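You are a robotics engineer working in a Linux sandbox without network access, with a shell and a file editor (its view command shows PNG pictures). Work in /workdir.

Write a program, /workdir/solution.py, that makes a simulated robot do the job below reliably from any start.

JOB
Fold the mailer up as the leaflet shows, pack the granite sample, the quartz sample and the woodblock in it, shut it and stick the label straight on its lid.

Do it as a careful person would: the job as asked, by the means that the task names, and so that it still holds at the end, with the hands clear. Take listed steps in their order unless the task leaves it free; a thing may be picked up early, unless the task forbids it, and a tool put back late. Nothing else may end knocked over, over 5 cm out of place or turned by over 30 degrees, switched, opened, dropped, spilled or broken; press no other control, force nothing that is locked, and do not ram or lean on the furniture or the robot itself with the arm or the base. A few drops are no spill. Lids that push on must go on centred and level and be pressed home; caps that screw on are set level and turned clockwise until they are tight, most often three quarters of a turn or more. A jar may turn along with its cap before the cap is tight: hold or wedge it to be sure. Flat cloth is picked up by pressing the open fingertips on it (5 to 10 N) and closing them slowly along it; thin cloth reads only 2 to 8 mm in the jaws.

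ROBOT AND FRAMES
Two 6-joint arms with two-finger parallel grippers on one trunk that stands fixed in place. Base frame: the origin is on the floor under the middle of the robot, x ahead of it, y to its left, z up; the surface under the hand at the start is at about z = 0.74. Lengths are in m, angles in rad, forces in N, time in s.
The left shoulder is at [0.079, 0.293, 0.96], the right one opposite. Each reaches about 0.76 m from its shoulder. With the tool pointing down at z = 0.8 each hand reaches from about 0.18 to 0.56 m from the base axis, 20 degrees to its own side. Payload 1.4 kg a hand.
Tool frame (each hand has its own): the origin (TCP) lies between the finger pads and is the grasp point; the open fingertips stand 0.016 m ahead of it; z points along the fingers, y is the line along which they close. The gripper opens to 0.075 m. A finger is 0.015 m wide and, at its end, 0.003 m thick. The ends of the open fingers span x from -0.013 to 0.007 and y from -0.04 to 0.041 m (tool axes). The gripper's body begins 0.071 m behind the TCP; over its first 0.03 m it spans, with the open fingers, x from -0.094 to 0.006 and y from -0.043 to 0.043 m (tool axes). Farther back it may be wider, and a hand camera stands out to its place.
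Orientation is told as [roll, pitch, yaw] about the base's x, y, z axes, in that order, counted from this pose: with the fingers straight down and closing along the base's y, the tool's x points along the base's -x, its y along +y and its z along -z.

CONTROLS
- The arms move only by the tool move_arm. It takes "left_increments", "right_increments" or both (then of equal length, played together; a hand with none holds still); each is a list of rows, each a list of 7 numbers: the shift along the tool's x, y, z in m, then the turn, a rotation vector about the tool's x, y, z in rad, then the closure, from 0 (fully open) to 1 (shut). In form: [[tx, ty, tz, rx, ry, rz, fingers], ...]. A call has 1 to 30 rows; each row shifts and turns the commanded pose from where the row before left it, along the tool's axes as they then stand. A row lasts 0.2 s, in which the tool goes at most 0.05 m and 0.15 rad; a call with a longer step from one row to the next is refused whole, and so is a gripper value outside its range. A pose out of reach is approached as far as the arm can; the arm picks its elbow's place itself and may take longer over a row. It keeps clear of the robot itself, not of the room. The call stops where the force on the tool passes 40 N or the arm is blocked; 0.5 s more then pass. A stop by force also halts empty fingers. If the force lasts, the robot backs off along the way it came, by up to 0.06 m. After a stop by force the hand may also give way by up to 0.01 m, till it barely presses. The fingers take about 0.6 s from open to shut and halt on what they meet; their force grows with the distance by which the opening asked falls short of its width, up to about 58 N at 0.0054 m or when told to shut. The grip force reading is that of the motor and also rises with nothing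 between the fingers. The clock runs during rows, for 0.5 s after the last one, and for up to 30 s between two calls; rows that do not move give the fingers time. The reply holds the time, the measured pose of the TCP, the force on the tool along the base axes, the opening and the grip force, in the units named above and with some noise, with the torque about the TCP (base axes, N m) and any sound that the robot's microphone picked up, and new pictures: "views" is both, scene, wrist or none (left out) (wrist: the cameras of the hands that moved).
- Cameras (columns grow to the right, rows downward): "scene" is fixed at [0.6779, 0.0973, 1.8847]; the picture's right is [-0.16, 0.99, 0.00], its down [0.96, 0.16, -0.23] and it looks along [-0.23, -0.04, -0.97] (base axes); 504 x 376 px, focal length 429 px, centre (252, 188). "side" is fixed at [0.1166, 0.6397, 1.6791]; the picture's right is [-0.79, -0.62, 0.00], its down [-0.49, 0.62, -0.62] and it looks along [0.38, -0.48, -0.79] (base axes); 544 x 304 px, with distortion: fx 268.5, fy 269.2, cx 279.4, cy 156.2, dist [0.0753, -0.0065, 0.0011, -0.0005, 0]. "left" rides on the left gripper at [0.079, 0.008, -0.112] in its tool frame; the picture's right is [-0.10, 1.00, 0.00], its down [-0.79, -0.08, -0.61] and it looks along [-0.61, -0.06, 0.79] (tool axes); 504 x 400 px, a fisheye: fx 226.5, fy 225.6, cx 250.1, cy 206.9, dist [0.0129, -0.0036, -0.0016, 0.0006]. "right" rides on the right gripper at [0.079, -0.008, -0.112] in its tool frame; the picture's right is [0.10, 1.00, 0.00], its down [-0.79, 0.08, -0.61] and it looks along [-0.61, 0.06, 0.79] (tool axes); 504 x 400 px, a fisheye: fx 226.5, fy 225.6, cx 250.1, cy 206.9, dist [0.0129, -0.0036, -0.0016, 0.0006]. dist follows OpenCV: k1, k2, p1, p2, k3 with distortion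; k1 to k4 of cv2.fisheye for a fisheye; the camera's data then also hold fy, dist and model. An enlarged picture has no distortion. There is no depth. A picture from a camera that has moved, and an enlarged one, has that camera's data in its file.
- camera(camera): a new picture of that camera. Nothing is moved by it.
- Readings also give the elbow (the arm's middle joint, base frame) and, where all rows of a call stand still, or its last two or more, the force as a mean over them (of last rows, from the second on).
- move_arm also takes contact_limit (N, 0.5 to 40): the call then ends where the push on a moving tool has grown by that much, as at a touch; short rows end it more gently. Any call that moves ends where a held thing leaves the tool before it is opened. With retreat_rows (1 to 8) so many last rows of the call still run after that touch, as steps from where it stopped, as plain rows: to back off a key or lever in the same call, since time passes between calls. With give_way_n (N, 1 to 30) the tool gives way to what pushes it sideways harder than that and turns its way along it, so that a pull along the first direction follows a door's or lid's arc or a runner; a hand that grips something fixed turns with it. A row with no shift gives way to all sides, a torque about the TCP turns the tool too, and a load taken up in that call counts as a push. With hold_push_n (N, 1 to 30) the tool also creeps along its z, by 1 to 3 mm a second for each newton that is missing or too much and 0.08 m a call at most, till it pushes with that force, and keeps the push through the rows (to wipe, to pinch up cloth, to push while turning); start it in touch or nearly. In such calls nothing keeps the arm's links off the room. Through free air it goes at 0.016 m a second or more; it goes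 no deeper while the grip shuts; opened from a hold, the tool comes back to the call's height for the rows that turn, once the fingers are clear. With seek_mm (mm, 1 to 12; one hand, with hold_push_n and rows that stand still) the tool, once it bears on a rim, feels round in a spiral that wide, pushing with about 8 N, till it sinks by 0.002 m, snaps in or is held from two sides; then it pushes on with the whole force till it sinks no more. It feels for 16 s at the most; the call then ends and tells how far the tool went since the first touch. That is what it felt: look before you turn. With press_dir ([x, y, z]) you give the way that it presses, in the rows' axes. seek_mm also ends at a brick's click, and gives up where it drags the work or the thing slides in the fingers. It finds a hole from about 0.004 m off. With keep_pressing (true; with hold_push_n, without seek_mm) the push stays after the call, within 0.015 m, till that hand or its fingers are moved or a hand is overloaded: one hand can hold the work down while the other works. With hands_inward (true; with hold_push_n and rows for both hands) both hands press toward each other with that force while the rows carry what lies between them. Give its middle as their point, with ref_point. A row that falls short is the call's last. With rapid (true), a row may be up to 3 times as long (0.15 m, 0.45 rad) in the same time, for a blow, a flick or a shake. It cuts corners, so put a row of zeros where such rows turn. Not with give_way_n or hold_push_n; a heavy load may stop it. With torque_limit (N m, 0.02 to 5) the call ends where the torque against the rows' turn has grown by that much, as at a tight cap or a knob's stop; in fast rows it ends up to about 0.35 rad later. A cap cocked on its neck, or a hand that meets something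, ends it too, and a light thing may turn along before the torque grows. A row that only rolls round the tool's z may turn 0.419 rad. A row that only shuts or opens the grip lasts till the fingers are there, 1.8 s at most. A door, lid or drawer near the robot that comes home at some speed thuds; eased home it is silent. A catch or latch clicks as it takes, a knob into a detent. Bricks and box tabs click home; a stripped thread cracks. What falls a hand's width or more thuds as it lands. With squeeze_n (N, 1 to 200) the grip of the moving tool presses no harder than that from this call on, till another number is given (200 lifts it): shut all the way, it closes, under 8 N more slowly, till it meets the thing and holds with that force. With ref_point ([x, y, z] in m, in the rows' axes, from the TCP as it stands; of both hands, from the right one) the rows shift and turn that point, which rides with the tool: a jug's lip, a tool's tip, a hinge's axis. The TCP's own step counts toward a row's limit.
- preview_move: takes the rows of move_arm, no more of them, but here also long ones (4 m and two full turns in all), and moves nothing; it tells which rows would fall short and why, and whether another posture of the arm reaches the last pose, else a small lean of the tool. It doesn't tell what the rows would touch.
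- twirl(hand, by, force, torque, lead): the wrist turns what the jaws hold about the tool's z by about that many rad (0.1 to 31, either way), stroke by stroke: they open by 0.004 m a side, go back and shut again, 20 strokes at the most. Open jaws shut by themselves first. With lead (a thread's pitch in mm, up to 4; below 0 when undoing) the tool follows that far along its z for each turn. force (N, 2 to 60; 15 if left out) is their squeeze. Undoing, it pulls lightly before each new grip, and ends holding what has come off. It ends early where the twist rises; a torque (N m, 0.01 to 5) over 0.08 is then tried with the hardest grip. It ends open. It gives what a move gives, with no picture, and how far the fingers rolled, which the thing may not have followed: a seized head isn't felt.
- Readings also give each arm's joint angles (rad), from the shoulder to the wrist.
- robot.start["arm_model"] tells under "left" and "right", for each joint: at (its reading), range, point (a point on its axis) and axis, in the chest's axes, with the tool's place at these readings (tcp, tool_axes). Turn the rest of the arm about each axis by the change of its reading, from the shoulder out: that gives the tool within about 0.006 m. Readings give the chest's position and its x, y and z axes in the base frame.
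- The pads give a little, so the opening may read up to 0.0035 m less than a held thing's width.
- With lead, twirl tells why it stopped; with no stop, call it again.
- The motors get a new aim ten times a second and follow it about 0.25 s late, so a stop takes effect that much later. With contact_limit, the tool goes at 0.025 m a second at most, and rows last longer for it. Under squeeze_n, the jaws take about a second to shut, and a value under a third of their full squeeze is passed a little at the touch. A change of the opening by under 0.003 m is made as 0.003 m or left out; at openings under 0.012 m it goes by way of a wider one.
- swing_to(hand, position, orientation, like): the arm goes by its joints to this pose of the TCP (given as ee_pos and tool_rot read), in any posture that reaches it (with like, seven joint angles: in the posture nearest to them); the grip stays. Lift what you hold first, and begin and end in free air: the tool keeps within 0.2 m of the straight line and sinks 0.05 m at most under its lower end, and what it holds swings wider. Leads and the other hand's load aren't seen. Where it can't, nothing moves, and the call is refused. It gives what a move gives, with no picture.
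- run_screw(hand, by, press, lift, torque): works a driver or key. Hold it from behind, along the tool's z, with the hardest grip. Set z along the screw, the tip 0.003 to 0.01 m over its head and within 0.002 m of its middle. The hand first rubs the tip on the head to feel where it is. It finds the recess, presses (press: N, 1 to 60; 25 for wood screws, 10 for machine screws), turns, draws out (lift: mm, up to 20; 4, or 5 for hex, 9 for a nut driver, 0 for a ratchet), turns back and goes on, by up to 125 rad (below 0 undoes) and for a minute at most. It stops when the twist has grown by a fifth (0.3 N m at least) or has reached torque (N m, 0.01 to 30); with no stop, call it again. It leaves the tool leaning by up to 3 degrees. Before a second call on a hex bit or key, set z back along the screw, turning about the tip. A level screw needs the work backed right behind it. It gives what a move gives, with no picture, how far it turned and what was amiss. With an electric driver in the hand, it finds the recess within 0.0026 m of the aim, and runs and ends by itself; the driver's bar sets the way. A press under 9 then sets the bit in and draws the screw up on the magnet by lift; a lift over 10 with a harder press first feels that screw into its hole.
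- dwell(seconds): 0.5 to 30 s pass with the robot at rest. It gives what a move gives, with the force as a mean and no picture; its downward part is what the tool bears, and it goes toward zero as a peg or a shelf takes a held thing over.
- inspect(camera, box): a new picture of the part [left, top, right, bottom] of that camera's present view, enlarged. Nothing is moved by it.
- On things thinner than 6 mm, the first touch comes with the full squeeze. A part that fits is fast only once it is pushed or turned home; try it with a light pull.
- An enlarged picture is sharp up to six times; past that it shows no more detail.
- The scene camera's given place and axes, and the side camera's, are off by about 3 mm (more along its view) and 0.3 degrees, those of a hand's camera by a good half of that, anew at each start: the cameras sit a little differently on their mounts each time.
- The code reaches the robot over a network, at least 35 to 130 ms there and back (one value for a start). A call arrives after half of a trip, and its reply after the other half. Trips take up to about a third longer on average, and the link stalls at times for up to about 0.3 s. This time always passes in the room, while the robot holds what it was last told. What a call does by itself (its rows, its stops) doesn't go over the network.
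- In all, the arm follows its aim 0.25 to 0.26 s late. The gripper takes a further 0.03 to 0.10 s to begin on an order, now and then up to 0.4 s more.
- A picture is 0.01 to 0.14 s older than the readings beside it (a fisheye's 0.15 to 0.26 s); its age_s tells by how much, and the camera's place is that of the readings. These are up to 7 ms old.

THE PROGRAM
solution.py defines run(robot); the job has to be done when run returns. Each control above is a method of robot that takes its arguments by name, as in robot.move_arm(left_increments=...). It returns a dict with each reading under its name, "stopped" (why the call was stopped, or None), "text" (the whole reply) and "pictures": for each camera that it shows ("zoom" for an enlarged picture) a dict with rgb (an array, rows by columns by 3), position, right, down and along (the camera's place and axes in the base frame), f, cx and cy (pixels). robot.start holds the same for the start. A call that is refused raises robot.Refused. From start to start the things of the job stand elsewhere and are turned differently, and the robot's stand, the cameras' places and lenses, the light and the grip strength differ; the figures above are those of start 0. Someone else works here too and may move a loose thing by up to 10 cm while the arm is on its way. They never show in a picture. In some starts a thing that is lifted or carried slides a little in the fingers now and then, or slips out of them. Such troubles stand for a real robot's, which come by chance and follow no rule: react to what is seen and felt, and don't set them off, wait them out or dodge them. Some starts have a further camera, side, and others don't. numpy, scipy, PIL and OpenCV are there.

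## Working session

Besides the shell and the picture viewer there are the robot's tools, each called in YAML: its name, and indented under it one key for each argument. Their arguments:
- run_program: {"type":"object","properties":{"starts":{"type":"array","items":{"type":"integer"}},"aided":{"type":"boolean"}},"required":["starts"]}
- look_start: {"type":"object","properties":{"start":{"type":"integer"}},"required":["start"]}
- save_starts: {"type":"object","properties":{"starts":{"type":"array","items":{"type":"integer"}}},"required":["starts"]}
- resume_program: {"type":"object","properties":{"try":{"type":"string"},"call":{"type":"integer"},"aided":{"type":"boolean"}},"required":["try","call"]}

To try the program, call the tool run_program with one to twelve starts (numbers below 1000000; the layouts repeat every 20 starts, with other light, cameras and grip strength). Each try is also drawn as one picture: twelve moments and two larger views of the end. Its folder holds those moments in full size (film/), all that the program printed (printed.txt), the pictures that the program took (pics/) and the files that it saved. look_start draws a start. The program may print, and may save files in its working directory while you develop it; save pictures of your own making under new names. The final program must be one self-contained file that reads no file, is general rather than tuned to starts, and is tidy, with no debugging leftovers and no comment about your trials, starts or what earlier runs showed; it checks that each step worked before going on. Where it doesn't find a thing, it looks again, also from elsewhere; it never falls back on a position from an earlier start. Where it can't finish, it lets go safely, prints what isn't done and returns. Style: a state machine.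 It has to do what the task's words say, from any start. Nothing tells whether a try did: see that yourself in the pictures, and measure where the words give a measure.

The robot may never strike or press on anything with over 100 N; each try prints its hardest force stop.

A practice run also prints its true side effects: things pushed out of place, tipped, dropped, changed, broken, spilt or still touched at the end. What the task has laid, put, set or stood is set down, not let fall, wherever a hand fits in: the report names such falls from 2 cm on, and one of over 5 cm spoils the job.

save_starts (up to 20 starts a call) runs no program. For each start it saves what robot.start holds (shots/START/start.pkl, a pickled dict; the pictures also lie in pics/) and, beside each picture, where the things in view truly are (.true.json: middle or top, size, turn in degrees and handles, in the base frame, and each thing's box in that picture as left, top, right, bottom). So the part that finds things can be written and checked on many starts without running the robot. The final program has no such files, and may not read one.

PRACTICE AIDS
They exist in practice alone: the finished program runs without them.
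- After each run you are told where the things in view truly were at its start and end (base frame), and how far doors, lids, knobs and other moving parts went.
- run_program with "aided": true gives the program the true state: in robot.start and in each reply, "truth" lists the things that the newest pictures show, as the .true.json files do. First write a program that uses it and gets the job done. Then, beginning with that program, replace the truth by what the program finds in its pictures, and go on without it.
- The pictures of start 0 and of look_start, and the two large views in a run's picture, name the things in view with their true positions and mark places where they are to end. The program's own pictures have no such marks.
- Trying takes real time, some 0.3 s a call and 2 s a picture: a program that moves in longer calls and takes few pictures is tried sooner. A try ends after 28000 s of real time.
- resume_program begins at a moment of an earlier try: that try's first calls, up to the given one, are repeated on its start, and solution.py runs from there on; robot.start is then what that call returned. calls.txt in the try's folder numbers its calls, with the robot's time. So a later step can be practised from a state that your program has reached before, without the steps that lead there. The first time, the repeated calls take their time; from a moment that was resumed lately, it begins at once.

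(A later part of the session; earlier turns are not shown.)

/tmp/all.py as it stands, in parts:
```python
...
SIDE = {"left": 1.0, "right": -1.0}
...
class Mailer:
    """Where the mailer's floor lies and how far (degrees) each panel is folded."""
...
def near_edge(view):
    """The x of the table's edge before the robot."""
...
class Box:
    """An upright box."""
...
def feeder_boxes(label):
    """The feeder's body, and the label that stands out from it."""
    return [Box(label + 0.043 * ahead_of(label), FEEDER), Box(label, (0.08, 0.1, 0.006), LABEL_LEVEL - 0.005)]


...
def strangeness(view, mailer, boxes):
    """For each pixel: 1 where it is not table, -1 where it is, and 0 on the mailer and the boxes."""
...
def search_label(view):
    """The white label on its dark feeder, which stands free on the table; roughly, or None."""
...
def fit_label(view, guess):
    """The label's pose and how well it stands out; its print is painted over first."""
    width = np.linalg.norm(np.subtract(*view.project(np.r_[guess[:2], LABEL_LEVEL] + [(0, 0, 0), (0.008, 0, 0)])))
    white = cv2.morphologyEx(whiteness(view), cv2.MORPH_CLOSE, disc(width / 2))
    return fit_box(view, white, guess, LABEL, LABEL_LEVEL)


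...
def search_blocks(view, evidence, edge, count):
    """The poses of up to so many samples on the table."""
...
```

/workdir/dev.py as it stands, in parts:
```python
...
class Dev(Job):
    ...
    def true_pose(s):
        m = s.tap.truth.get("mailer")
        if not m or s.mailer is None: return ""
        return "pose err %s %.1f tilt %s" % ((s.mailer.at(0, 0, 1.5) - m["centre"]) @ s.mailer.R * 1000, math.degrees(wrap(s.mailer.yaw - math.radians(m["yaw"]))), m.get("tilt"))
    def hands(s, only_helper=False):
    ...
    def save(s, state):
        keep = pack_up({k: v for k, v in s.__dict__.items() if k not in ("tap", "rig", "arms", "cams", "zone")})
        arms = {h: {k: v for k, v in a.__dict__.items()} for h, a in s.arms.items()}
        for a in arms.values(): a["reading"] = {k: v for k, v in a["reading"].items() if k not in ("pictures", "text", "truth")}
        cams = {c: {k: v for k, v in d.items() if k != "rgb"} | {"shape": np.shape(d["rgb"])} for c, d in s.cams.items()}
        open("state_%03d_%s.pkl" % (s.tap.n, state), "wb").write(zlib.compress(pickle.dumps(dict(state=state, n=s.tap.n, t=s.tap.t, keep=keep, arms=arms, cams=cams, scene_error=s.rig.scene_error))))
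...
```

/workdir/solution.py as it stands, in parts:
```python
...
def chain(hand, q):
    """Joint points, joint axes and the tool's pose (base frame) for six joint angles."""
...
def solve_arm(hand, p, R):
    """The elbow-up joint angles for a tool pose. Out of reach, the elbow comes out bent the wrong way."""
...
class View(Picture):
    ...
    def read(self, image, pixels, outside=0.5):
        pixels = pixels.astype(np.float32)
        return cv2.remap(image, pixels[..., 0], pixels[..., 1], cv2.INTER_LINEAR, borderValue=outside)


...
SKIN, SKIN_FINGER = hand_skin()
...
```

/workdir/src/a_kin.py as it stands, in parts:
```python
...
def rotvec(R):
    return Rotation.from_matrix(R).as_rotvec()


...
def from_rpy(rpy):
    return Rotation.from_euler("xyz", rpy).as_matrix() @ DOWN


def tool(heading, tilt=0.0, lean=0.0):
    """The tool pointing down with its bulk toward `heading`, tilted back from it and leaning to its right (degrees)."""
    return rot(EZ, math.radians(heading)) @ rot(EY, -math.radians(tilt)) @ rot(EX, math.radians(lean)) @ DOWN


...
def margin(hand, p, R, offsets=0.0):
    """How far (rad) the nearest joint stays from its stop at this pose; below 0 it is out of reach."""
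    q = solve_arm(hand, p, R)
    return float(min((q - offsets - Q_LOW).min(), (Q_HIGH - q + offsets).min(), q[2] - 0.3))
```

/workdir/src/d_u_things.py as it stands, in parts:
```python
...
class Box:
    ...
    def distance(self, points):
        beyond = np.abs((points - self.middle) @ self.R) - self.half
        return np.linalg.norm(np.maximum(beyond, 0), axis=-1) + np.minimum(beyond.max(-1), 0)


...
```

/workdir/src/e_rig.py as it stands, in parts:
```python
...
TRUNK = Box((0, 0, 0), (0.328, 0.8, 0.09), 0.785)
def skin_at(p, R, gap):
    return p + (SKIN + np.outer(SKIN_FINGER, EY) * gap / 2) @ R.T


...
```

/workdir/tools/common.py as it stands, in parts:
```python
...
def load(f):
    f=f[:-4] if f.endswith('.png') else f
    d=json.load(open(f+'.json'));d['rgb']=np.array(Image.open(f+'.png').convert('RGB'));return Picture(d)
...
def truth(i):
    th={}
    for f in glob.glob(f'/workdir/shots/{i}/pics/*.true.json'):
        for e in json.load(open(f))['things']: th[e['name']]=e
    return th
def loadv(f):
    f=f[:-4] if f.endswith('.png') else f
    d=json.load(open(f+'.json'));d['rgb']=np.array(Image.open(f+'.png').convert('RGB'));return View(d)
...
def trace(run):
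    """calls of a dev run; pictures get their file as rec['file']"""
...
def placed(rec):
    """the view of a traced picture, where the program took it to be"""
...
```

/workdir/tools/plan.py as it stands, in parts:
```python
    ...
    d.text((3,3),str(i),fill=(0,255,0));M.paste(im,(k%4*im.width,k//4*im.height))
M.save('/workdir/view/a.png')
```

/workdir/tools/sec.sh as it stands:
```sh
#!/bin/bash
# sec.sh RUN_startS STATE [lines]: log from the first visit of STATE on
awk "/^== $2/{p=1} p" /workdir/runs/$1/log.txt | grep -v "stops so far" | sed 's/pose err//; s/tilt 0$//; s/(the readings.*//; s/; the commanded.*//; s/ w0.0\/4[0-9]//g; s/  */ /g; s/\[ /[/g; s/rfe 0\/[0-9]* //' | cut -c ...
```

```bash
cd /workdir && cat /tmp/body.py | head -30; for s in 20 39 26 30 36 32; do echo "--- $s"; grep "stroke (" runs/056_start$s/log.txt | tail -1; grep -m1 "robot's body" runs/056_start$s/log.txt | cut -c1-200; done; cat tools/dry.py
```

```text
exec(open('/workdir/tools/common.py').read())
import re
np.set_printoptions(precision=3)
for d in sorted(glob.glob('/workdir/runs/0[45][0-9]_*')):
    if not os.path.exists(d+'/log.txt') or "robot's body" not in open(d+'/log.txt').read(): continue
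    f=open(d+'/trace.pkl','rb');k=0
    while True:
        try: r=pickle.load(f)
        except EOFError: break
        m=re.search(r"(\w+) hand out of reach.*?robot's body; short by ([\d.]+) m and ([\d.]+)",r.get('text',''))
        if m and k<2:
            k+=1;h=m[1];p=np.array(r[h+'_ee_pos']);R=from_rpy(r[h+'_tool_rot']);w=r[h+'_width'];S=skin_at(p,R,w);D=TRUNK.distance(S);i=D.argmin();J=chain(h,solve_arm(h,p,R))[0]
            print(os.path.basename(d),r['n'],h,m[2],'tcp',p,'near %.0f'%(D[i]*1000),S[i],'skin',np.round(SKIN[i]*1000),'minx',S[S[:,0].argmin()],'J4',J[3],'J5',J[4],'J6',J[5])
--- 20
  stroke (0.408 0.042 -93) -> (0.395 0.040 -90) miss [-0.  -1.9] -0.8
   TEXT #83 right hand out of reach, approached as far as the arm can: row 1 (row 1: the arm would meet the robot's body; short by 0.028 m and 0.017 rad)
--- 39
  stroke (0.389 0.116 -103) -> (0.382 0.110 -94) miss [ 3.3 -0.8] -2.5
   TEXT #133 right hand out of reach, approached as far as the arm can: row 1 (row 1: the arm would meet the robot's body; short by 0.012 m and 0.0 rad)
--- 26
  stroke (0.361 0.118 -90) -> (0.370 0.120 -98) miss [-2.7  1.3] 0.9
   TEXT #169 right hand out of reach, approached as far as the arm can: row 7 (row 7: the arm would meet the robot's body; short by 0.021 m and 0.0 rad)
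--- 30
  stroke (0.414 0.206 -97) -> (0.359 0.130 -98) miss [3.9 4.7] -0.3
   TEXT #139 right hand out of reach, approached as far as the arm can: row 9 (row 9: the arm would meet the robot's body; short by 0.017 m and 0.052 rad)
--- 36
  stroke (0.389 0.161 -87) -> (0.382 0.160 -90) miss [-3.9 -1.7] 0.5
   TEXT #164 right hand out of reach, approached as far as the arm can: row 6 (row 6: the arm would meet the robot's body; short by 0.005 m and 0.0 rad)
--- 32
  stroke (0.419 0.073 -82) -> (0.382 0.070 -90) miss [ 0.  -0.9] 1.9
   TEXT #207 left hand out of reach, approached as far as the arm can: row 7 (row 7: the arm would meet the robot's body; short by 0.008 m and 0.0 rad)
"""dry.py LAYOUTS [stop=STATE] [touch=1] [times=1] : runs states without physics, reports tight spots"""
import sys,os,pickle,functools,warnings,inspect as _i
warnings.simplefilter('ignore')
os.makedirs('/tmp/dry',exist_ok=True);os.chdir('/tmp/dry')
exec(compile(open('/workdir/solution.py').read(),'solution.py','exec'));exec(open('/workdir/tools/body.py').read())
@functools.lru_cache(None)
def cloud(w): return hand_cloud(w*0.001)
def gaps(st):
    C={};B={};out={}
    for h,(p,R,w) in st.items():
        C[h]=cloud(int(round(w*200))*5)@R.T+p;q=solve_arm(h,p,R);out['m'+h[0]]=margin(h,p,R)*1000/17.45
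        B[h]=arm_balls(h,q)
        if getattr(JOB,'feeder',None): out['feed'+h[0]]=min(b.distance(C[h]).min() for b in JOB.feeder[:1 if hasattr(JOB,'spin') else 2])*1000
        out['cam'+h[0]]=(C[h][-12:,2].min()-0.74)*1000
        allp=np.r_[np.c_[C[h],np.zeros(len(C[h]))],B[h][8:]]
        out['body'+h[0]]=min(TRUNK.distance(skin_at(p,R,w)).min(),(TRUNK.distance(B[h][8:,:3])-B[h][8:,3]).min())*1000
    d=cKDTree(C['left']).query(C['right'],distance_upper_bound=0.06)[0].min()
    for a,b in (('left','right'),('right','left')):
        d=min(d,(cKDTree(C[a]).query(B[b][:,:3])[0]-B[b][:,3]).min())
    d=min(d,(np.linalg.norm(B['left'][:,None,:3]-B['right'][None,:,:3],axis=2)-B['left'][:,None,3]-B['right'][None,:,3]).min())
    out['hh']=d*1000
    return out
_g=np.stack(np.meshgrid(np.arange(-240,240,3.),np.arange(-122,295,3.)),-1).reshape(-1,2);_n=panel_at(_g)
GRID={n:np.r_[_g[_n==i],RIM_PLACE[RIM_PANEL==i]] for i,n in enumerate(NAMES)}
def hand_depth(pts,p,R,w):
    """rough signed distance (mm) of points to the hand"""
    x,y,z=((pts-p)@R).T;h=TIP-z;ay=np.abs(y)
    x0,t=np.interp(h,FINGER[:,0],FINGER[:,1]),np.interp(h,FINGER[:,0],FINGER[:,2])
    fin=np.max([-h,h-0.08,(x0-x)*0.72,x-0.007,w/2-ay,ay-w/2-t],0)
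    body=np.max([0.071-h+0.009,h-0.105,-0.096-x,x-0.007,ay-0.043],0)
    cyl=np.max([0.1-h,h-0.21,np.hypot(x+0.044,y)-0.031],0)
    cam=np.max([np.abs(x-0.088)-0.016,ay-0.019,np.abs(h-0.138)-0.016],0)
    rod=np.max([np.abs(x-0.035)-0.05,ay-0.006,np.abs(h-0.138)-0.006],0)
    return np.min([fin,body,cyl,cam,rod],0)*1000
def touching(m,h,p,R,w,lim=3):
    out={}
    q=solve_arm(h,p,R);B=arm_balls(h,q)[8:] if q is not None else np.zeros((0,4))
    for n,(Rn,pn) in m.frames().items():
        pts=pn+GRID[n]@Rn[:,:2].T*MM;d=hand_depth(pts,p,R,w).min()-1.5
        if len(B) and pts[:,2].max()>0.85: d=min(d,(np.linalg.norm(pts[:,None]-B[:,:3],axis=2)-B[:,3]).min()*1000)
        if d<lim and (pts[:,2].max()>0.75 or d<-3): out[h[0]+':'+abbr(n)]=d
    return out
class Fake:
    class Refused(Exception): pass
    def __init__(s):
        s.start=pickle.load(open('/workdir/shots/2/start.pkl','rb'));s.start['dry']=1
    def dwell(s,**k): return dict(JOB.arms['left'].reading|{k:v for k,v in JOB.arms['right'].reading.items() if k.startswith('right')},text='',t=JOB.tap.t+k.get('seconds',0))
    camera=inspect=dwell
def dry_move(s,ways,rest=0,**opt):
    aims={h:s.arms[h].steps(w) for h,w in ways.items()};n=max(map(len,aims.values()))+rest
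    plans={h:s.arms[h].commands(a+a[-1:]*(n-len(a))) for h,a in aims.items()};worst={}
    def keep(d,i):
        for k,v in d.items():
            if v<worst.get(k,(999,))[0]: worst[k]=(v,i)
    for i in range(n):
        for h in ways:
            a=s.arms[h];a.commanded,a.drag,a.aim=plans[h][i]
        if i%STRIDE and i<n-1: continue
        keep({k:v for k,v in gaps({h:(*a.commanded,a.aim['gap']) for h,a in s.arms.items()}).items() if k[:3]!='cam'},i)
        keep({k+('' if k[:3]=='cam' else "'"):v for k,v in gaps({h:(*a.tcp(a.aim),a.aim['gap']) for h,a in s.arms.items()}).items()},i)
        for h in ways:
            if JOB.mailer and TOUCH: keep(touching(JOB.mailer,h,*s.arms[h].tcp(s.arms[h].aim),s.arms[h].aim['gap']),i)
    for h,a in s.arms.items():
        p,R=a.tcp(a.aim);q=solve_arm(h,p,R);P,A,_,_=chain(h,q);q=q+FLEX*(np.cross(A,p-P)@a.aim['push']);p,R=chain(h,q)[2:]
        a.reading={**a.reading,h+'_joint angles':np.insert(q,2,0),h+'_width':0.04 if abs(a.aim['gap']-0.03)<1e-6 else a.aim['gap'],h+'_ee_pos':p,h+'_wrist_force':-a.aim['push'],h+'_tool_rot':Rotation.from_matrix(R@DOWN).as_euler('xyz')}
    JOB.tap.t+=0.2*n+0.7;s.clicks+=1
    lim=LIM
    bad=' '.join('%s=%.0f@%d'%(k,v,i) for k,(v,i) in worst.items() if (TOUCH if ':' in k else v<lim[k[0]]))
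    fr=[f for f in _i.stack() if f.filename=='solution.py' and f.function not in ('go','work','move','run')]
    if bad: print('  ','<'.join('%s:%d'%(f.function,f.lineno) for f in fr[:2]),JOB.hand[0],'n=%d'%n,bad)
    return True
Rig.move=dry_move;STRIDE=2;TOUCH=False;LIM={'m':1,'c':10,'b':4,'h':8,'f':8}
def truth(i):
    return {e['name']:e for f in glob.glob(f'/workdir/shots/{i}/pics/*.true.json') for e in json.load(open(f))['things']}
import glob,json
from PIL import Image
def loadv(f):
    d=json.load(open(f[:-4]+'.json'));d['rgb']=np.array(Image.open(f).convert('RGB'));return View(d)
class Dry(Dev):
    def look_over(s,around=None,half=0): s.park(*SIDE);return [s.view,s.view]
    def take_stock(s):
        s.park(*SIDE)
        if not hasattr(s,'ground'):
            t=truth(s.i);P=lambda e:np.r_[e['centre'][:2],math.radians(e['yaw']+90)]
            s.blocks=[P(e) for n,e in t.items() if n.endswith('sample') or n=='woodblock'];s.label=P(t['label']);s.feeder=feeder_boxes(s.label)
            s.taken=bulky(table_map(s.view,strangeness(s.view,s.mailer,s.feeder),LOW,HIGH,CELL));s.taken[:round(0.55/CELL)]=False;s.taken[:25]=True
            s.ground=Ground(s.taken,[b.corners for b in s.feeder])
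    def sight_block(s,h,b): return b
    def drag(s,b,g): super().drag(b,g);s.blocks=[g if x is b else x for x in s.blocks]
    def pick(s,h,b): r=super().pick(h,b);s.blocks=s.others(b);return r
def setup(i):
    global JOB
    JOB=Dry(Fake());JOB.i=JOB.layout=i;JOB.park(*SIDE)
    f=sorted(glob.glob('/workdir/runs/0[14]7_start%d/pics/*_scene.png'%i))[1:] or glob.glob('/workdir/shots/%d/pics/*scene.png'%i)
    JOB.view=loadv(f[0]);m=truth(i)['mailer'];JOB.mailer=Mailer.lying(*m['centre'][:2],math.radians(m['yaw']));JOB.edge=near_edge(JOB.view);return JOB
if __name__=='__main__':
    a=sys.argv[1:];opt=dict(x.split('=') for x in a if '=' in x);TOUCH='touch' in opt
    for i in [int(x) for x in a if x.isdigit()]:
        job=setup(i);state='plan';print('--',i);ts=[]
        try:
            while state and state!=opt.get('stop') and len(ts)<40:
                t=job.tap.t;name=state;state=getattr(job,state)();ts.append('%s %.0f'%(name,job.tap.t-t))
        except Trouble as e: print('TROUBLE',state,e)
        print(', '.join(ts) if 'times' in opt else '',int(job.tap.t))
```

```bash
cd /workdir && cat tools/build.py && cp solution.py /tmp/solution_dev.py && cat src/a_kin.py src/b_cam.py src/c_model.py src/d_track.py src/d_u_things.py src/e_rig.py > solution.py && cat >> solution.py <<'EOF'

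def run(robot):
    import pickle
    rng=np.random.default_rng(1);out=[]
    hand="right";p0,R0=np.array(robot.start["right_ee_pos"]),from_rpy(robot.start["right_tool_rot"])
    robot.move_arm(left_increments=[[0,0.04,0,0,0,0,0]]*5)
    while len(out)<260:
        R=tool(rng.uniform(-80,125),rng.uniform(0,48),rng.uniform(-35,35));z=rng.uniform(0.75,0.88);y=rng.uniform(-0.2,0.12);shut=float(rng.integers(2));gap=0.075*(1-shut)
        xs=np.arange(0.5,0.1,-0.002);d=np.array([TRUNK.distance(skin_at(np.array([x,y,z]),R,gap)).min() for x in xs])
        x0=xs[np.argmax(d<0.045)] if (d<0.045).any() else None
        if x0 is None or min(margin(hand,np.array([x,y,z]),R) for x in (x0,x0-0.03,x0-0.06))<0.06: continue
        mid=np.array([max(x0,0.36),y,max(z,0.86)])
        rows=[[*(R0.T@(mid-p0)),*rotvec(R0.T@R),shut],[*(R.T@(np.array([x0,y,z])-mid)),0,0,0,shut]]+[[*(R.T@np.array([-0.004,0,0])),0,0,0,shut]]*28
        try: t=robot.preview_move(right_increments=[[float(v) for v in r] for r in rows])["text"]
        except Exception as e: t="ERR %s"%e
        out.append(dict(R=R,p=np.array([x0,y,z]),gap=gap,text=t))
    pickle.dump(dict(out=out,chest=robot.start["chest position"]),open("pv.pkl","wb"))
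    print(out[0]["text"][:400])
EOF
```

```text
"""build.py [stop=STATE] [cheat=0] [state pkl files...] -> solution.py (dev build)"""
import sys,glob,base64,os
opt=dict(a.split('=',1) for a in sys.argv[1:] if '=' in a)
src=''.join(open(f).read() for f in sorted(glob.glob('/workdir/src/[a-y]_*.py')))
saved=[base64.b64encode(open(a,'rb').read()).decode() for a in sys.argv[1:] if '=' not in a]
src+='\n\nSTART=%r\nSTOP=%r\nCHEAT=%s\nRETRY=%s\nSAVED=%r\n'%(opt.get('start'),opt.get('stop','-'),opt.get('cheat','0'),opt.get('retry','1'),saved)+open('/workdir/dev.py').read()
if os.path.exists('/workdir/over.py'): src+='\n'+open('/workdir/over.py').read()
open('/workdir/solution.py','w').write(src)
```

run_program:
  starts: [2]
  aided: true

```text
start 2: the program ran to its end; ended at 25 s after 261 calls; force stops 0; side effects: none; picture: runs/057_start2/film.png
truly, at the start (base frame, m): mailer middle [0.415, 0.061, 0.741], turned -70.0 degrees; granite sample middle [0.54, 0.474, 0.749], turned 45.0 degrees; mailer inside top [0.418, 0.063, 0.743], turned -70.0 degrees; quartz sample middle [0.612, 0.324, 0.749], turned 15.0 degrees; woodblock middle [0.342, -0.261, 0.749], turned -23.0 degrees; label middle [0.596, -0.253, 0.815], turned -88.0 degrees; mailer right front ear middle [0.373, -0.088, 0.741], turned to -0.0 degrees (shut 90.0, open 0.0); mailer front wall middle [0.33, 0.031, 0.741], turned to 0.0 degrees (shut 90.0, open 0.0); mailer right outer wall middle [0.46, -0.066, 0.741], turned to -0.0 degrees (shut 90.0, open 0.0); mailer right wall top middle [0.472, -0.099, 0.741], turned to 0.0 degrees (shut 90.0, open 0.0); mailer right inner wall middle [0.484, -0.131, 0.741], turned to 0.0 degrees (shut 90.0, open 0.0); mailer right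 back ear middle [0.541, -0.027, 0.741], turned to 0.0 degrees (shut 90.0, open 0.0); mailer left front ear middle [0.288, 0.15, 0.741], turned to -0.0 degrees (shut 90.0, open 0.0); mailer back wall middle [0.5, 0.092, 0.741], turned to -0.0 degrees (shut 90.0, open 0.0); mailer left inner wall middle [0.345, 0.253, 0.741], turned to 0.0 degrees (shut 90.0, open 0.0); mailer left outer wall middle [0.369, 0.188, 0.741], turned to -0.0 degrees (shut 90.0, open 0.0)
truly, at the end (base frame, m): mailer middle [0.415, 0.061, 0.741], turned -70.0 degrees; granite sample middle [0.54, 0.474, 0.749], turned 45.0 degrees; mailer inside top [0.418, 0.063, 0.743], turned -70.0 degrees; quartz sample middle [0.612, 0.324, 0.749], turned 15.0 degrees; woodblock middle [0.342, -0.261, 0.749], turned -23.0 degrees; label middle [0.596, -0.253, 0.815], turned -88.0 degrees; mailer right front ear middle [0.373, -0.088, 0.741], turned to -0.0 degrees (shut 90.0, open 0.0); mailer front wall middle [0.33, 0.031, 0.741], turned to 0.0 degrees (shut 90.0, open 0.0); mailer right outer wall middle [0.46, -0.066, 0.741], turned to -0.0 degrees (shut 90.0, open 0.0); mailer right wall top middle [0.472, -0.099, 0.741], turned to 0.0 degrees (shut 90.0, open 0.0); mailer right inner wall middle [0.484, -0.131, 0.741], turned to 0.0 degrees (shut 90.0, open 0.0); mailer right back ear middle [0.541, -0.027, 0.741], turned to 0.0 degrees (shut 90.0, open 0.0); mailer left front ear middle [0.288, 0.15, 0.741], turned to -0.0 degrees (shut 90.0, open 0.0); mailer back wall middle [0.5, 0.092, 0.741], turned to -0.0 degrees (shut 90.0, open 0.0); mailer left outer wall middle [0.369, 0.188, 0.741], turned to -0.0 degrees (shut 90.0, open 0.0); mailer left wall top middle [0.357, 0.221, 0.741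], turned to 0.0 degrees (shut 90.0, open 0.0)
truly, parts that move: mailer right front ear turns from 90 (shut) to 0 (open) degrees: -0 at the start, -0 to -0 on the way, -0 at the end; mailer front wall turns from 90 (shut) to 0 (open) degrees: 0 at the start, 0 to 0 on the way, 0 at the end; mailer right outer wall turns from 90 (shut) to 0 (open) degrees: -0 at the start, -0 to -0 on the way, -0 at the end; mailer right wall top turns from 90 (shut) to 0 (open) degrees: 0 at the start, 0 to 0 on the way, 0 at the end; mailer right inner wall turns from 90 (shut) to 0 (open) degrees: 0 at the start, 0 to 0 on the way, 0 at the end; mailer right back ear turns from 90 (shut) to 0 (open) degrees: 0 at the start, 0 to 0 on the way, 0 at the end; mailer left front ear turns from 90 (shut) to 0 (open) degrees: -0 at the start, -0 to -0 on the way, -0 at the end; mailer back wall turns from 90 (shut) to 0 (open) degrees: -0 at the start, -0 to -0 on the way, -0 at the end
every row is in reach
```

```bash
cd /workdir && cp /tmp/solution_dev.py solution.py && cat > /tmp/pv.py <<'EOF'
exec(open('/workdir/tools/common.py').read())
import re
D=pickle.load(open('/workdir/runs/057_start2/pv.pkl','rb'));print(D['chest'])
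k=0;L=[]
for o in D['out']:
    m=re.search(r"row (\d+): ([^;]*); short by ([\d.]+) m",o['text'])
    if not m: k+=1;continue
    if len(L)<2: print(o['text'][:400])
    n=int(m[1]);p=o['p']-[0.004*(n-2)-float(m[3]),0,0] if n>2 else None
    L.append((n,m[2],p,o))
print(k,len(L),Counter((min(l[0],3),l[1]) for l in L))
B=[(p,o['R'],o['gap']) for n,w,p,o in L if n>2 and 'body' in w]
pickle.dump(B,open('/tmp/B.pkl','wb'))
for p,R,g in B[:45]:
    S=skin_at(p,R,g);d=TRUNK.distance(S);i=d.argmin();J=chain('right',solve_arm('right',p,R))[0]
    print('%.0f'%(d[i]*1000),np.round(S[i]*1000).astype(int),np.round(SKIN[i]*1000).astype(int),np.round(J[4]*1000).astype(int))
EOF
python3 /tmp/pv.py
```

```text
[0.0, 0.0001, 0.96]
right hand would fall short: row 14, 15, 16, 17, 18, 19, 20, 21, 22, 23, 24, 25, 26, 27, 28, 29, 30 (row 14: the arm would meet the robot's body; short by 0.004 m and 0.0 rad; no clear posture reaches the last pose from here)
right hand would fall short: row 20, 21, 22, 23, 24, 25, 26, 27, 28, 29, 30 (row 20: the arm would meet the robot's body; short by 0.004 m and 0.0 rad; no clear posture reaches the last pose from here)
41 219 Counter({(3, "the arm would meet the robot's body"): 205, (1, 'joint 4 at its end (1 is at the shoulder)'): 13, (3, 'joint 6 at its end (1 is at the shoulder)'): 1})
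-0 [164  16 804] [  7  26 -52] [234  27 925]
-15 [ 147 -149  860] [  99    0 -108] [ 263 -105  952]
-3 [161 -65 870] [  7   0 -36] [ 188  -62 1012]
-6 [ 158 -135  853] [  96   10 -131] [ 241 -135  972]
23 [187 -73 819] [  7  43 -64] [275 -78 903]
27 [ 185 -182  893] [  7  26 -52] [ 212 -181 1018]
-2 [ 119 -240  873] [  99    0 -108] [ 140 -160 1004]
-2 [162  68 841] [-94  26 -52] [255   4 924]
-6 [158 -94 860] [ 104    0 -121] [ 289 -112  941]
-2 [ 162 -101  862] [  7  -9 -14] [219  -5 986]
-7 [156   9 868] [  7   9 -14] [ 173  -38 1027]
-11 [ 153 -130  864] [ 7 -2 16] [ 136  -58 1038]
0 [164 -73 867] [-44  26 -52] [ 211 -141  968]
-7 [140  69 868] [  86    0 -103] [237  11 959]
-18 [ 131 -211  857] [  96   10 -111] [ 166 -109  964]
6 [170 122 858] [  96  -10 -131] [236  31 949]
-6 [158 -53 859] [  99    0 -134] [232 -58 985]
-1 [163  88 853] [  99    0 -134] [279  36 926]
-1 [163  -3 863] [  99    0 -134] [269 -10 964]
1 [165 -39 846] [  7  26 -52] [231  -6 965]
19 [183  52 875] [-55  43 -64] [245  -6 948]
7 [168  22 881] [  7  43 -64] [203  54 993]
-8 [156 -35 863] [ 104    0 -121] [296 -69 918]
1 [165  19 864] [  7   0 -14] [ 183  -27 1021]
0 [164 -80 802] [  7  26 -52] [ 235 -115  918]
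-11 [ 153 -258  857] [  99   13 -121] [ 225 -143  922]
0 [ 164 -260  852] [ 104    0 -121] [ 287 -270  945]
23 [171  33 897] [  7  19 -36] [ 126   78 1024]
16 [ 174 -197  887] [  7  43 -64] [ 233 -233  988]
3 [167 -11 808] [  7  26 -52] [191  28 941]
-15 [149 -51 858] [ 7  2 16] [ 142  -74 1046]
-7 [157  38 867] [-44  26 -52] [204  34 990]
-5 [ 159 -209  848] [  99    0 -134] [ 236 -212  972]
-0 [164 -94 849] [  99    0 -134] [ 261 -151  942]
34 [ 198 -146  843] [ 7  2 16] [ 273 -135 1017]
2 [166   9 843] [  7  26 -52] [204  14 978]
-9 [132  10 866] [  86    0 -103] [244  52 948]
-8 [156 -20 865] [ 104    0 -121] [298  19 911]
-1 [ 163 -105  811] [  7  26 -52] [ 246 -143  918]
-7 [ 157 -196  860] [  99   13 -121] [ 253 -117  945]
8 [169  28 881] [  7   9 -14] [ 137   79 1031]
-12 [ 152 -226  863] [ 104    0 -121] [ 274 -193  953]
1 [165 -85 809] [ 7  2 16] [ 274 -164  947]
11 [175  72 853] [  7  43 -89] [196  85 952]
-7 [ 157 -203  862] [  96   10 -111] [ 252 -118  945]
```

```bash
cd /workdir && cat > /tmp/pv2.py <<'EOF'
exec(open('/workdir/tools/common.py').read())
B=pickle.load(open('/tmp/B.pkl','rb'))
T=Box((0,0,0),(0.328,0.8,0.08),0.785)
rows=[]
for p,R,g in B:
    S=skin_at(p,R,g);d=T.distance(S);i=d.argmin();q=solve_arm('right',p,R);J=chain('right',q)[0]
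    S2=skin_at(p,R,0.075);d2=T.distance(S2).min()
    rows.append((d[i]*1000,d2*1000,g,S[i],SKIN[i],J,q,p,R))
print(np.percentile([r[0] for r in rows],[0,5,25,50,75,90,95,100]).round(0),np.percentile([r[1] for r in rows],[0,5,25,50,75,90,95,100]).round(0))
for r in sorted(rows,key=lambda r:-r[1])[:32]:
    I=lambda v:' '.join('%d'%x for x in np.round(np.array(v)*1000))
    print('%.0f %.0f g%d | %s | %s | J4 %s | J6 %s | q %s'%(r[0],r[1],r[2]*1000,I(r[3]),I(r[4]),I(r[5][3]),I(r[5][5]),np.round(np.degrees(r[6])).astype(int)))
EOF
python3 /tmp/pv2.py; sed -n 1,30p tools/body.py
```

```text
[-23.  -7.  -2.   1.  13.  25.  32.  41.] [-9. -7. -3. -1.  1.  3.  4. 21.]
41 21 g0 | 200 -154 885 | 7 9 -14 | J4 147 -204 1106 | J6 187 -165 1012 | q [ 48 -29 152  26  97   4]
6 6 g0 | 170 3 797 | 99 -13 -121 | J4 294 35 971 | J6 281 -21 885 | q [ 55  48  96  68 129  99]
6 6 g75 | 170 87 837 | 99 -13 -121 | J4 298 61 994 | J6 291 29 890 | q [ 57  49  87  59 109  94]
6 6 g75 | 170 -164 861 | 7 19 -36 | J4 228 -260 1033 | J6 236 -242 928 | q [ 13  -3 155  20  64  -3]
6 6 g0 | 170 63 807 | 96 -10 -131 | J4 233 -13 986 | J6 248 -26 883 | q [ 59  35 118  29 124 110]
6 6 g75 | 170 76 802 | -94 26 -52 | J4 175 -45 973 | J6 204 0 878 | q [ 66  29 133 -12 102 -30]
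6 6 g0 | 170 122 858 | 96 -10 -131 | J4 230 20 1022 | J6 254 27 919 | q [ 62  34 109  28 120 108]
15 5 g0 | 179 -99 860 | 7 43 -64 | J4 153 -86 1046 | J6 182 -62 948 | q [ 67   7 141  13 120 -17]
5 5 g75 | 160 -162 870 | 7 9 -14 | J4 144 -172 1107 | J6 171 -149 1005 | q [ 57 -22 149  35 107  -9]
4 4 g0 | 168 1 811 | 96 -10 -131 | J4 264 -22 994 | J6 275 -43 892 | q [ 54  35 115  36 127  86]
4 4 g75 | 168 -116 854 | 99 -13 -121 | J4 265 -201 970 | J6 299 -173 871 | q [ 26  24 146 -13  74  55]
17 4 g0 | 181 -176 858 | 7 -43 -64 | J4 173 -230 1041 | J6 211 -212 941 | q [ 32 -16 163  10  97  95]
4 4 g75 | 168 -168 862 | 7 43 -89 | J4 183 -165 1030 | J6 210 -153 926 | q [ 48   0 154  11 110  -5]
4 4 g75 | 168 -50 850 | 7 9 -14 | J4 190 -51 1089 | J6 202 -50 981 | q [ 62  10 125  42 106  27]
4 4 g0 | 168 -56 855 | 96 -10 -131 | J4 258 -32 1048 | J6 268 -65 954 | q [ 54  25 116  52 141  82]
3 3 g0 | 167 -69 833 | 96 -10 -131 | J4 233 -90 1032 | J6 259 -99 935 | q [ 50  17 133  25 138  76]
3 3 g75 | 167 26 836 | 7 26 -52 | J4 175 -50 1028 | J6 206 8 941 | q [ 65  18 132  -7  96 -11]
3 3 g75 | 161 -77 868 | -39 19 -36 | J4 228 -65 1066 | J6 224 -59 957 | q [ 54  15 126  39  78 -63]
22 3 g0 | 180 43 879 | -54 19 -36 | J4 211 6 1077 | J6 212 24 969 | q [ 64  23 111  37  79 -60]
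3 3 g0 | 167 -162 866 | 86 18 -121 | J4 183 -43 990 | J6 201 -36 884 | q [ 64  27 132  14 112 -17]
3 3 g75 | 167 5 823 | 7 26 -52 | J4 175 -77 1012 | J6 208 -17 927 | q [ 63  17 139 -16  92 -14]
11 3 g0 | 175 72 853 | 7 43 -89 | J4 186 55 1019 | J6 207 98 921 | q [ 71  36 105  13  99 -15]
3 3 g75 | 167 -11 808 | 7 26 -52 | J4 188 21 1015 | J6 205 26 909 | q [ 68  32 114  28 113  -7]
7 3 g0 | 171 -137 857 | 7 43 -64 | J4 195 -88 1044 | J6 204 -110 942 | q [ 57  11 137  39 123  23]
10 2 g0 | 174 -57 839 | 7 43 -89 | J4 185 -69 1005 | J6 210 -33 905 | q [ 62  21 137  -1  98 -17]
2 2 g75 | 158 -142 867 | 7 19 -36 | J4 226 -122 1073 | J6 228 -118 964 | q [ 47   4 136  37  88 -23]
2 2 g75 | 166 75 811 | -94 26 -52 | J4 208 -30 978 | J6 232 19 884 | q [ 61  32 126  -8  85 -53]
14 2 g0 | 178 -80 838 | 7 43 -89 | J4 195 -78 1003 | J6 215 -48 900 | q [ 59  20 137   3  93 -24]
25 2 g0 | 189 -49 859 | -54 19 -36 | J4 284 -47 1034 | J6 254 -58 931 | q [ 49  28 116  52  65 -75]
2 2 g75 | 163 -50 867 | -60 26 -52 | J4 272 -36 1026 | J6 251 -46 920 | q [ 51  29 116  47  74 -59]
2 2 g75 | 157 29 867 | 7 9 -14 | J4 163 46 1107 | J6 176 43 1001 | q [ 73  24 102  54 113  32]
37 2 g0 | 201 99 833 | 7 2 16 | J4 254 6 1063 | J6 259 52 970 | q [ 58  28 106  21  54 -18]
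from scipy.spatial import cKDTree

TIP = 0.016
FINGER = np.array([[0, -5, 2.5], [20, -23, 7], [30, -33, 9], [52, -54, 19], [68, -94, 26], [80, -94, 27]]) * 1e-3


def hand_cloud(opening, pitch=0.008):
    """Points on the hand's skin in the tool's frame."""
    pts = []
    for h in np.r_[0, 0.004, np.arange(0.008, 0.081, pitch)]:
        x0, t = np.interp(h, FINGER[:, 0], FINGER[:, 1]), np.interp(h, FINGER[:, 0], FINGER[:, 2])
        for x in np.linspace(x0, 0.007, int((0.007 - x0) / pitch) + 2):
            pts += [(x, s * (opening / 2 + y), h) for s in (-1, 1) for y in (0, t / 2, t)]
    pts += [(x, y, h) for x in np.linspace(-0.096, 0.007, 11) for y in np.linspace(-0.043, 0.043, 9) for h in (0.08, 0.105)]
    pts += [(-0.044 + 0.029 * math.cos(a), 0.029 * math.sin(a), h)
            for a in np.linspace(0, 6.28, 16) for h in np.arange(0.11, 0.17, 0.011)]
    pts += [(-0.093, y, 0.126) for y in (-0.016, 0, 0.016)]
    pts += [(x, 0, 0.138) for x in np.arange(-0.01, 0.08, 0.01)]
    pts += [(0.088 + a, y, 0.138 + b) for a, b in ((0.016, 0), (0, 0.016), (-0.016, 0), (0, -0.016)) for y in (-0.019, 0, 0.019)]
    pts = np.array(pts)
    pts[:, 2] = TIP - pts[:, 2]
    return pts


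def arm_balls(hand, q):
    """Centres and radii of balls that cover the arm from its shoulder to its wrist."""
    P, A, _, _ = chain(hand, q)
    balls = []
    for a, b, r in ((P[1], P[2], 0.045), (P[2], P[3], 0.045), (P[3], P[4], 0.045)):
        balls += [(*(a + (b - a) * k), r) for k in np.linspace(0, 1, int(np.linalg.norm(b - a) / 0.03) + 2)]
```

```bash
cd /workdir && cat tools/common.py; tools/sec.sh 056_start28 plan 6; python3 - <<'EOF'
exec(open('/workdir/tools/common.py').read())
tr=trace('056_start28')
ns=[n for n,r in tr.items() if r['cams']==['scene']];print(ns)
r=tr[ns[1]];print([(e['name'],np.round(e['centre'],3).tolist(),e.get('yaw')) for e in r['truth'] if not e['name'].startswith('mailer ')])
v=placed(r);m=Mailer(*r['mailer']);lab=fit_label(v,search_label(v))[0];ev=strangeness(v,m,feeder_boxes(lab))
print(search_blocks(v,ev,0.2,3))
a=np.array(Image.open(r['file']).convert('RGB'));b=np.repeat(((ev+1)*127).astype(np.uint8)[...,None],3,2)
Image.fromarray(np.hstack([a,b])).resize((1512,564)).save('/workdir/view/a.png')
EOF
```

```text
import sys,json,pickle,glob,os
_src=''.join(open(_f).read() for _f in sorted(glob.glob('/workdir/src/[a-y]_*.py')));open('/tmp/all.py','w').write(_src);exec(compile(_src,'/tmp/all.py','exec'))
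def to_rpy(R): return Rotation.from_matrix(R @ DOWN).as_euler('xyz')
from PIL import Image,ImageDraw
np.set_printoptions(precision=4,suppress=True,linewidth=200)
def load(f):
    f=f[:-4] if f.endswith('.png') else f
    d=json.load(open(f+'.json'));d['rgb']=np.array(Image.open(f+'.png').convert('RGB'));return Picture(d)
def plane(pic,o,a,b,ra,rb,res,grid=0.01):
    A,B=np.meshgrid(np.arange(ra[0],ra[1],res),np.arange(rb[1],rb[0],-res))
    im=Image.fromarray(pic.sample(o+A[...,None]*a+B[...,None]*b))
    if grid:
        d=ImageDraw.Draw(im,'RGBA')
        for k in range(int(np.ceil(ra[0]/grid)),int(ra[1]/grid)+1):
            x=(k*grid-ra[0])/res;d.line([x,0,x,im.height],fill=(0,255,255,160 if k%5==0 else 50))
            if k%2==0:d.text((x+1,0),str(round(k*grid*1000)),fill=(255,255,0))
        for k in range(int(np.ceil(rb[0]/grid)),int(rb[1]/grid)+1):
            y=(rb[1]-k*grid)/res;d.line([0,y,im.width,y],fill=(0,255,255,160 if k%5==0 else 50))
            if k%2==0:d.text((0,y),str(round(k*grid*1000)),fill=(255,255,0))
    return im
HALF=np.array([(0,-111),(8,-114),(11,-122),(100.5,-122),(100.5,-120.5),(130,-118.5),(155,-104),(155,-61.5),(167,-60.5),(167,-56.5),(234.5,-53.5),(234.5,53.5),(167,56.5),(167,60.5),(155,61.5),(155,104),(130,118.5),(100.5,120.5),(100,126.5),(110,131),(120,139),(130,150),(138,161),(146.5,174),(146.5,211.5),(92.5,230),(92.5,237),(87.5,237),(87.5,272),(86,280),(81,287.5),(74,292.5),(65,294)])*1e-3
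OUT=np.r_[HALF,HALF[::-1]*[-1,1]]
def truth(i):
    th={}
    for f in glob.glob(f'/workdir/shots/{i}/pics/*.true.json'):
        for e in json.load(open(f))['things']: th[e['name']]=e
    return th
def loadv(f):
    f=f[:-4] if f.endswith('.png') else f
    d=json.load(open(f+'.json'));d['rgb']=np.array(Image.open(f+'.png').convert('RGB'));return View(d)
def overlay(v,m,scale=2,guess=None,allrim=False):
    im=Image.fromarray(v.rgb).resize((v.rgb.shape[1]*scale,v.rgb.shape[0]*scale),Image.BICUBIC);d=ImageDraw.Draw(im)
    def dots(px,col):
        for x,y in (px+0.5)*scale-0.5: d.rectangle([x-.5,y-.5,x+.5,y+.5],fill=col)
    if guess: dots(outline_points(v,guess)[2],(255,255,0))
    if allrim:
        fr=list(m.frames().values());dots(v.project(np.array([fr[n][1]+fr[n][0][:,:2]@uv*MM for n,uv in zip(RIM_PANEL,RIM_PLACE)])),(0,255,255))
    _,P,px,ac=outline_points(v,m)
    if len(px):
        e=find_edges(v,px,ac,3);ok=np.abs(e)<1.2;dots(px[ok],(0,255,0));dots(px[~ok],(255,0,0))
    return im
def trace(run):
    """calls of a dev run; pictures get their file as rec['file']"""
    d=sorted(glob.glob('/workdir/runs/%s*'%run),key=len)[0] if not run.startswith('/') else run;out=[]
    with open(d+'/trace.pkl','rb') as f:
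        while True:
            try: out.append(pickle.load(f))
            except EOFError: break
    fs=[f for f in sorted(glob.glob(d+'/pics/*.png'),key=lambda f:int(os.path.basename(f).split('_')[0]))]
    pics=[r for r in out if r['cams']]
    for r,f in zip(pics[::-1],fs[::-1]):
        assert f.endswith(r['cams'][0]+'.png'),(f,r['cams']);r['file']=f
    return {r['n']:r for r in out}
def placed(rec):
    """the view of a traced picture, where the program took it to be"""
    v=loadv(rec['file']);c=rec['cams'][0]
    if c in SIDE:
        a=Arm.__new__(Arm);a.hand=c;a.home=solve_arm(c,np.array([0.38,0.3*SIDE[c],0.85]),DOWN);a.__dict__.update({k:x for k,x in rec['arms'][c].items() if k!='q'});a.place_view(v,rec['arms'][c]['q'])
    elif rec['opts'].get('camera')=='scene':
        v.position=v.position+rec['scene_error'][:3];v.axes=v.axes@from_rotvec(rec['scene_error'][3:]).T
    return v
== plan #38 t59
 look #39 None n=302 [0.6 0.2 0.4] 0.0 
TROUBLE a sample is not to be seen
failed #44 t64 r [524 -205 190] d[-1 0 0] F[1 2 0] w0.0/38 | | [0.6 0.2 0.4] 0.0 
 look #50 None n=280 [0.6 0.1 0.3] 0.0 
== plan #50 t69
[3, 8, 42, 54, 66]
[('mailer', [0.34, 0.088, 0.741], -82.0), ('granite sample', [0.36, 0.367, 0.749], 77.0), ('quartz sample', [0.473, 0.328, 0.749], -34.0), ('woodblock', [0.359, -0.371, 0.749], 57.0), ('label', [0.479, -0.316, 0.815], -82.0)]
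[array([0.3595, 0.3634, 2.8972]), array([0.4714, 0.325 , 0.9629]), array([ 0.3575, -0.3788,  2.5498])]
```

View /workdir/view/a.png

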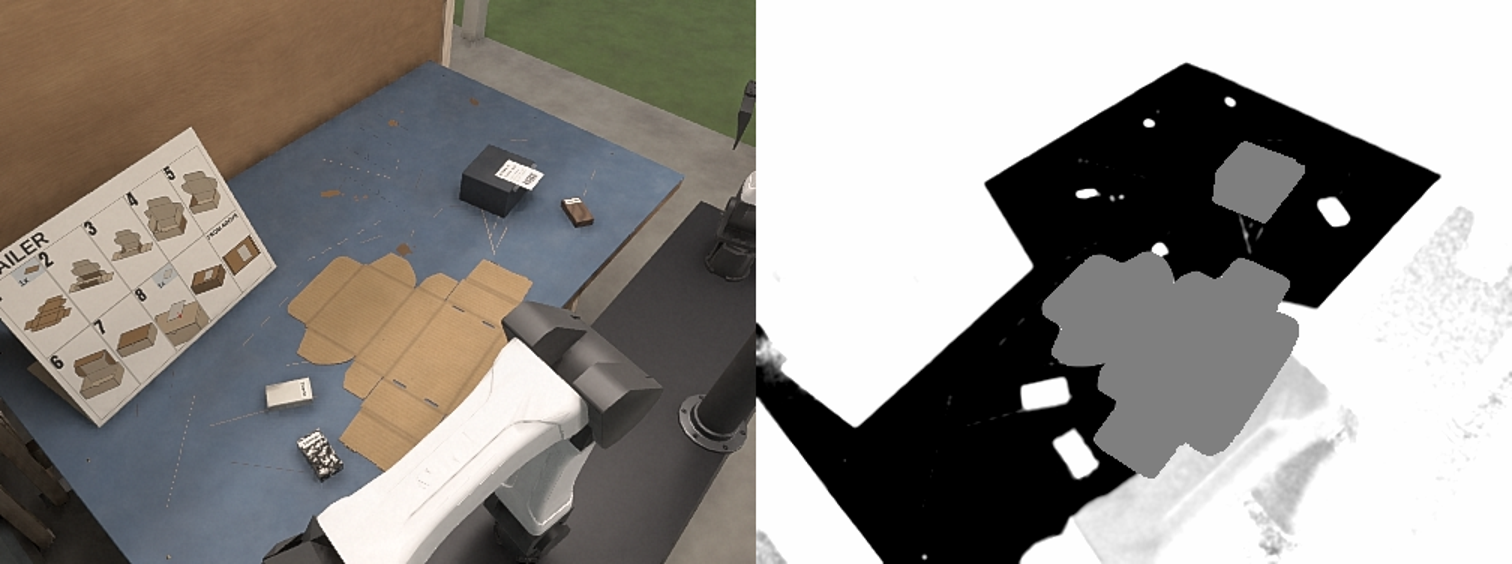

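```bash
cd /workdir && python3 - <<'EOF'
exec(open('/workdir/tools/common.py').read())
import zlib
tr=trace('056_start28')
r=tr[42]
v=placed(r);m=Mailer(*r['mailer']);lab=fit_label(v,search_label(v))[0];ev=strangeness(v,m,feeder_boxes(lab))
e=near_edge(placed(tr[8]));print(lab,e,near_edge(v),search_blocks(v,ev,e,3))
for s in (20,21,22,23,25,26,27,30,32,36,39):
    t=trace('056_start%d'%s);ns=[n for n,r in t.items() if r['cams']==['scene']];print(s,[round(near_edge(placed(t[n])),3) for n in ns[1:3]],np.round(loadv(t[ns[0]]['file']).position,2),end='; ')
EOF
```

```text
[ 0.4797 -0.3189  0.1504] 0.2443230907134307 0.24714851694462261 [array([0.4738, 0.3273, 0.9808]), array([ 0.3616, -0.3755,  2.5247])]
20 [np.float64(0.24), np.float64(0.247)] [ 0.72 -0.08  1.87]; 21 [np.float64(0.186), np.float64(0.196)] [0.02 0.11 1.87]; 22 [np.float64(0.237), np.float64(0.247)] [ 0.09 -0.11  2.19]; 23 [np.float64(0.296), np.float64(0.297)] [0.55 0.15 1.94]; 25 [np.float64(0.198), np.float64(0.199)] [0.68 0.28 1.81]; 26 [np.float64(0.196), np.float64(0.198)] [0.24 0.07 1.84]; 27 [np.float64(0.248), np.float64(0.248)] [ 0.07 -0.02  1.88]; 30 [np.float64(0.244), np.float64(0.248)] [ 0.28 -0.05  1.9 ]; 32 [np.float64(0.199), np.float64(0.2)] [0.73 0.02 1.88]; 36 [np.float64(0.189), np.float64(0.198)] [0.16 0.03 2.  ]; 39 [np.float64(0.197), np.float64(0.199)] [0.13 0.21 1.88]; 
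```

```bash
cd /workdir && grep -B2 -A1 "leant\|was blocked" runs/056*/log.txt | grep -v "stops so far" | sed 's/runs\/056_//; s/\/log.txt//; s/pose err//; s/; the commanded.*//; s/  */ /g' | cut -c1-230
```

```text
start22- look #224 right n=419 rfe 0/87 [ 0.4 2.2 -0.2] 0.1 tilt 0
start22: TEXT #227 stopped in row 3 (right hand): the arm was blocked (hand on something outside)
start22-slid
--
start26- look #115 right n=436 [-0.7 1.4 1.4] -0.0 tilt 0
start26- stroke (0.377 0.027 -33) -> (0.363 0.071 -70) miss [ 7.6 -4.4] 7.0
start26: TEXT #116 the right forearm leant on something, up to 6 N
start26- look #117 right n=345 [1.4 1.4 0.5] 0.0 tilt 0
--
start27: TEXT #275 stopped in row 16 (right hand): the arm was blocked (hand on something outside)
start27-slid
--
start36: TEXT #133 stopped in row 13 (right hand): the arm was blocked (hand on something outside)
start36-slid
```

```bash
cd /workdir && python3 - <<'EOF'
exec(open('/workdir/tools/common.py').read())
tr=trace('056_start26')
for n in (114,116):
    r=tr[n];print(n,r['call'],[l for l in r['text'].split('\n') if 'leant' in l])
    for h in SIDE:
        q=np.delete(np.array(r[h+'_joint angles']),2);P=chain(h,q)[0];print(h,np.round(r[h+'_ee_pos'],3),np.round(np.degrees(r[h+'_tool_rot'])),np.round(np.degrees(q)),np.round(P[2:],3).tolist())
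print(truth(6)['label']['centre'])
for run,ns in (('056_start22',(226,227)),('056_start27',(274,275)),('056_start36',(132,133))):
    tr=trace(run)
    for n in ns:
        r=tr[n];m=Mailer(*r['mailer']);print(run,n,[(h[0],np.round((np.array(r[h+'_ee_pos'])-m.p)@m.R*1000).tolist(),np.round(np.degrees(r[h+'_tool_rot'])).tolist()) for h in SIDE])
EOF
```

```text
114 move_arm []
left [0.425 0.172 0.859] [ -2. -11. -14.] [18. 29. 96. 44. 89.  4.] [[0.199, 0.254, 1.192], [0.423, 0.179, 1.103], [0.437, 0.175, 1.031], [0.443, 0.172, 0.996]]
right [ 0.288 -0.004  0.857] [ 2. -4. 45.] [51. 33. 90. 54. 89.  6.] [[0.162, -0.173, 1.182], [0.311, 0.013, 1.1], [0.314, 0.017, 1.026], [0.315, 0.019, 0.991]]
116 move_arm ['the right forearm leant on something, up to 6 N']
left [0.343 0.124 0.857] [ -2.  -4. -14.] [ 30.  23. 104.  48.  89.  15.] [[0.168, 0.238, 1.202], [0.369, 0.124, 1.1], [0.374, 0.121, 1.027], [0.377, 0.12, 0.991]]
right [ 0.45  -0.057  0.851] [  1. -16.  15.] [32. 41. 78. 46. 93. 16.] [[0.224, -0.199, 1.16], [0.431, -0.071, 1.094], [0.448, -0.061, 1.023], [0.457, -0.058, 0.989]]
[0.44, -0.254, 0.815]
056_start22 226 [('l', [-60.0, 1.0, 19.0], [2.0, -7.0, -17.0]), ('r', [73.0, -5.0, 16.0], [15.0, -16.0, -3.0])]
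056_start22 227 [('l', [-60.0, 1.0, 22.0], [3.0, -7.0, -17.0]), ('r', [72.0, -5.0, 21.0], [18.0, -18.0, -5.0])]
056_start27 274 [('l', [-58.0, -2.0, 32.0], [-2.0, -12.0, -15.0]), ('r', [71.0, -8.0, 28.0], [15.0, -22.0, -1.0])]
056_start27 275 [('l', [19.0, -18.0, 22.0], [-3.0, -12.0, -15.0]), ('r', [133.0, -15.0, 21.0], [19.0, -23.0, -2.0])]
056_start36 132 [('l', [-139.0, 12.0, 32.0], [1.0, -6.0, -13.0]), ('r', [151.0, 13.0, 27.0], [-3.0, -25.0, 19.0])]
056_start36 133 [('l', [-132.0, 6.0, 18.0], [1.0, -7.0, -13.0]), ('r', [150.0, -44.0, 15.0], [-2.0, -28.0, 17.0])]
```

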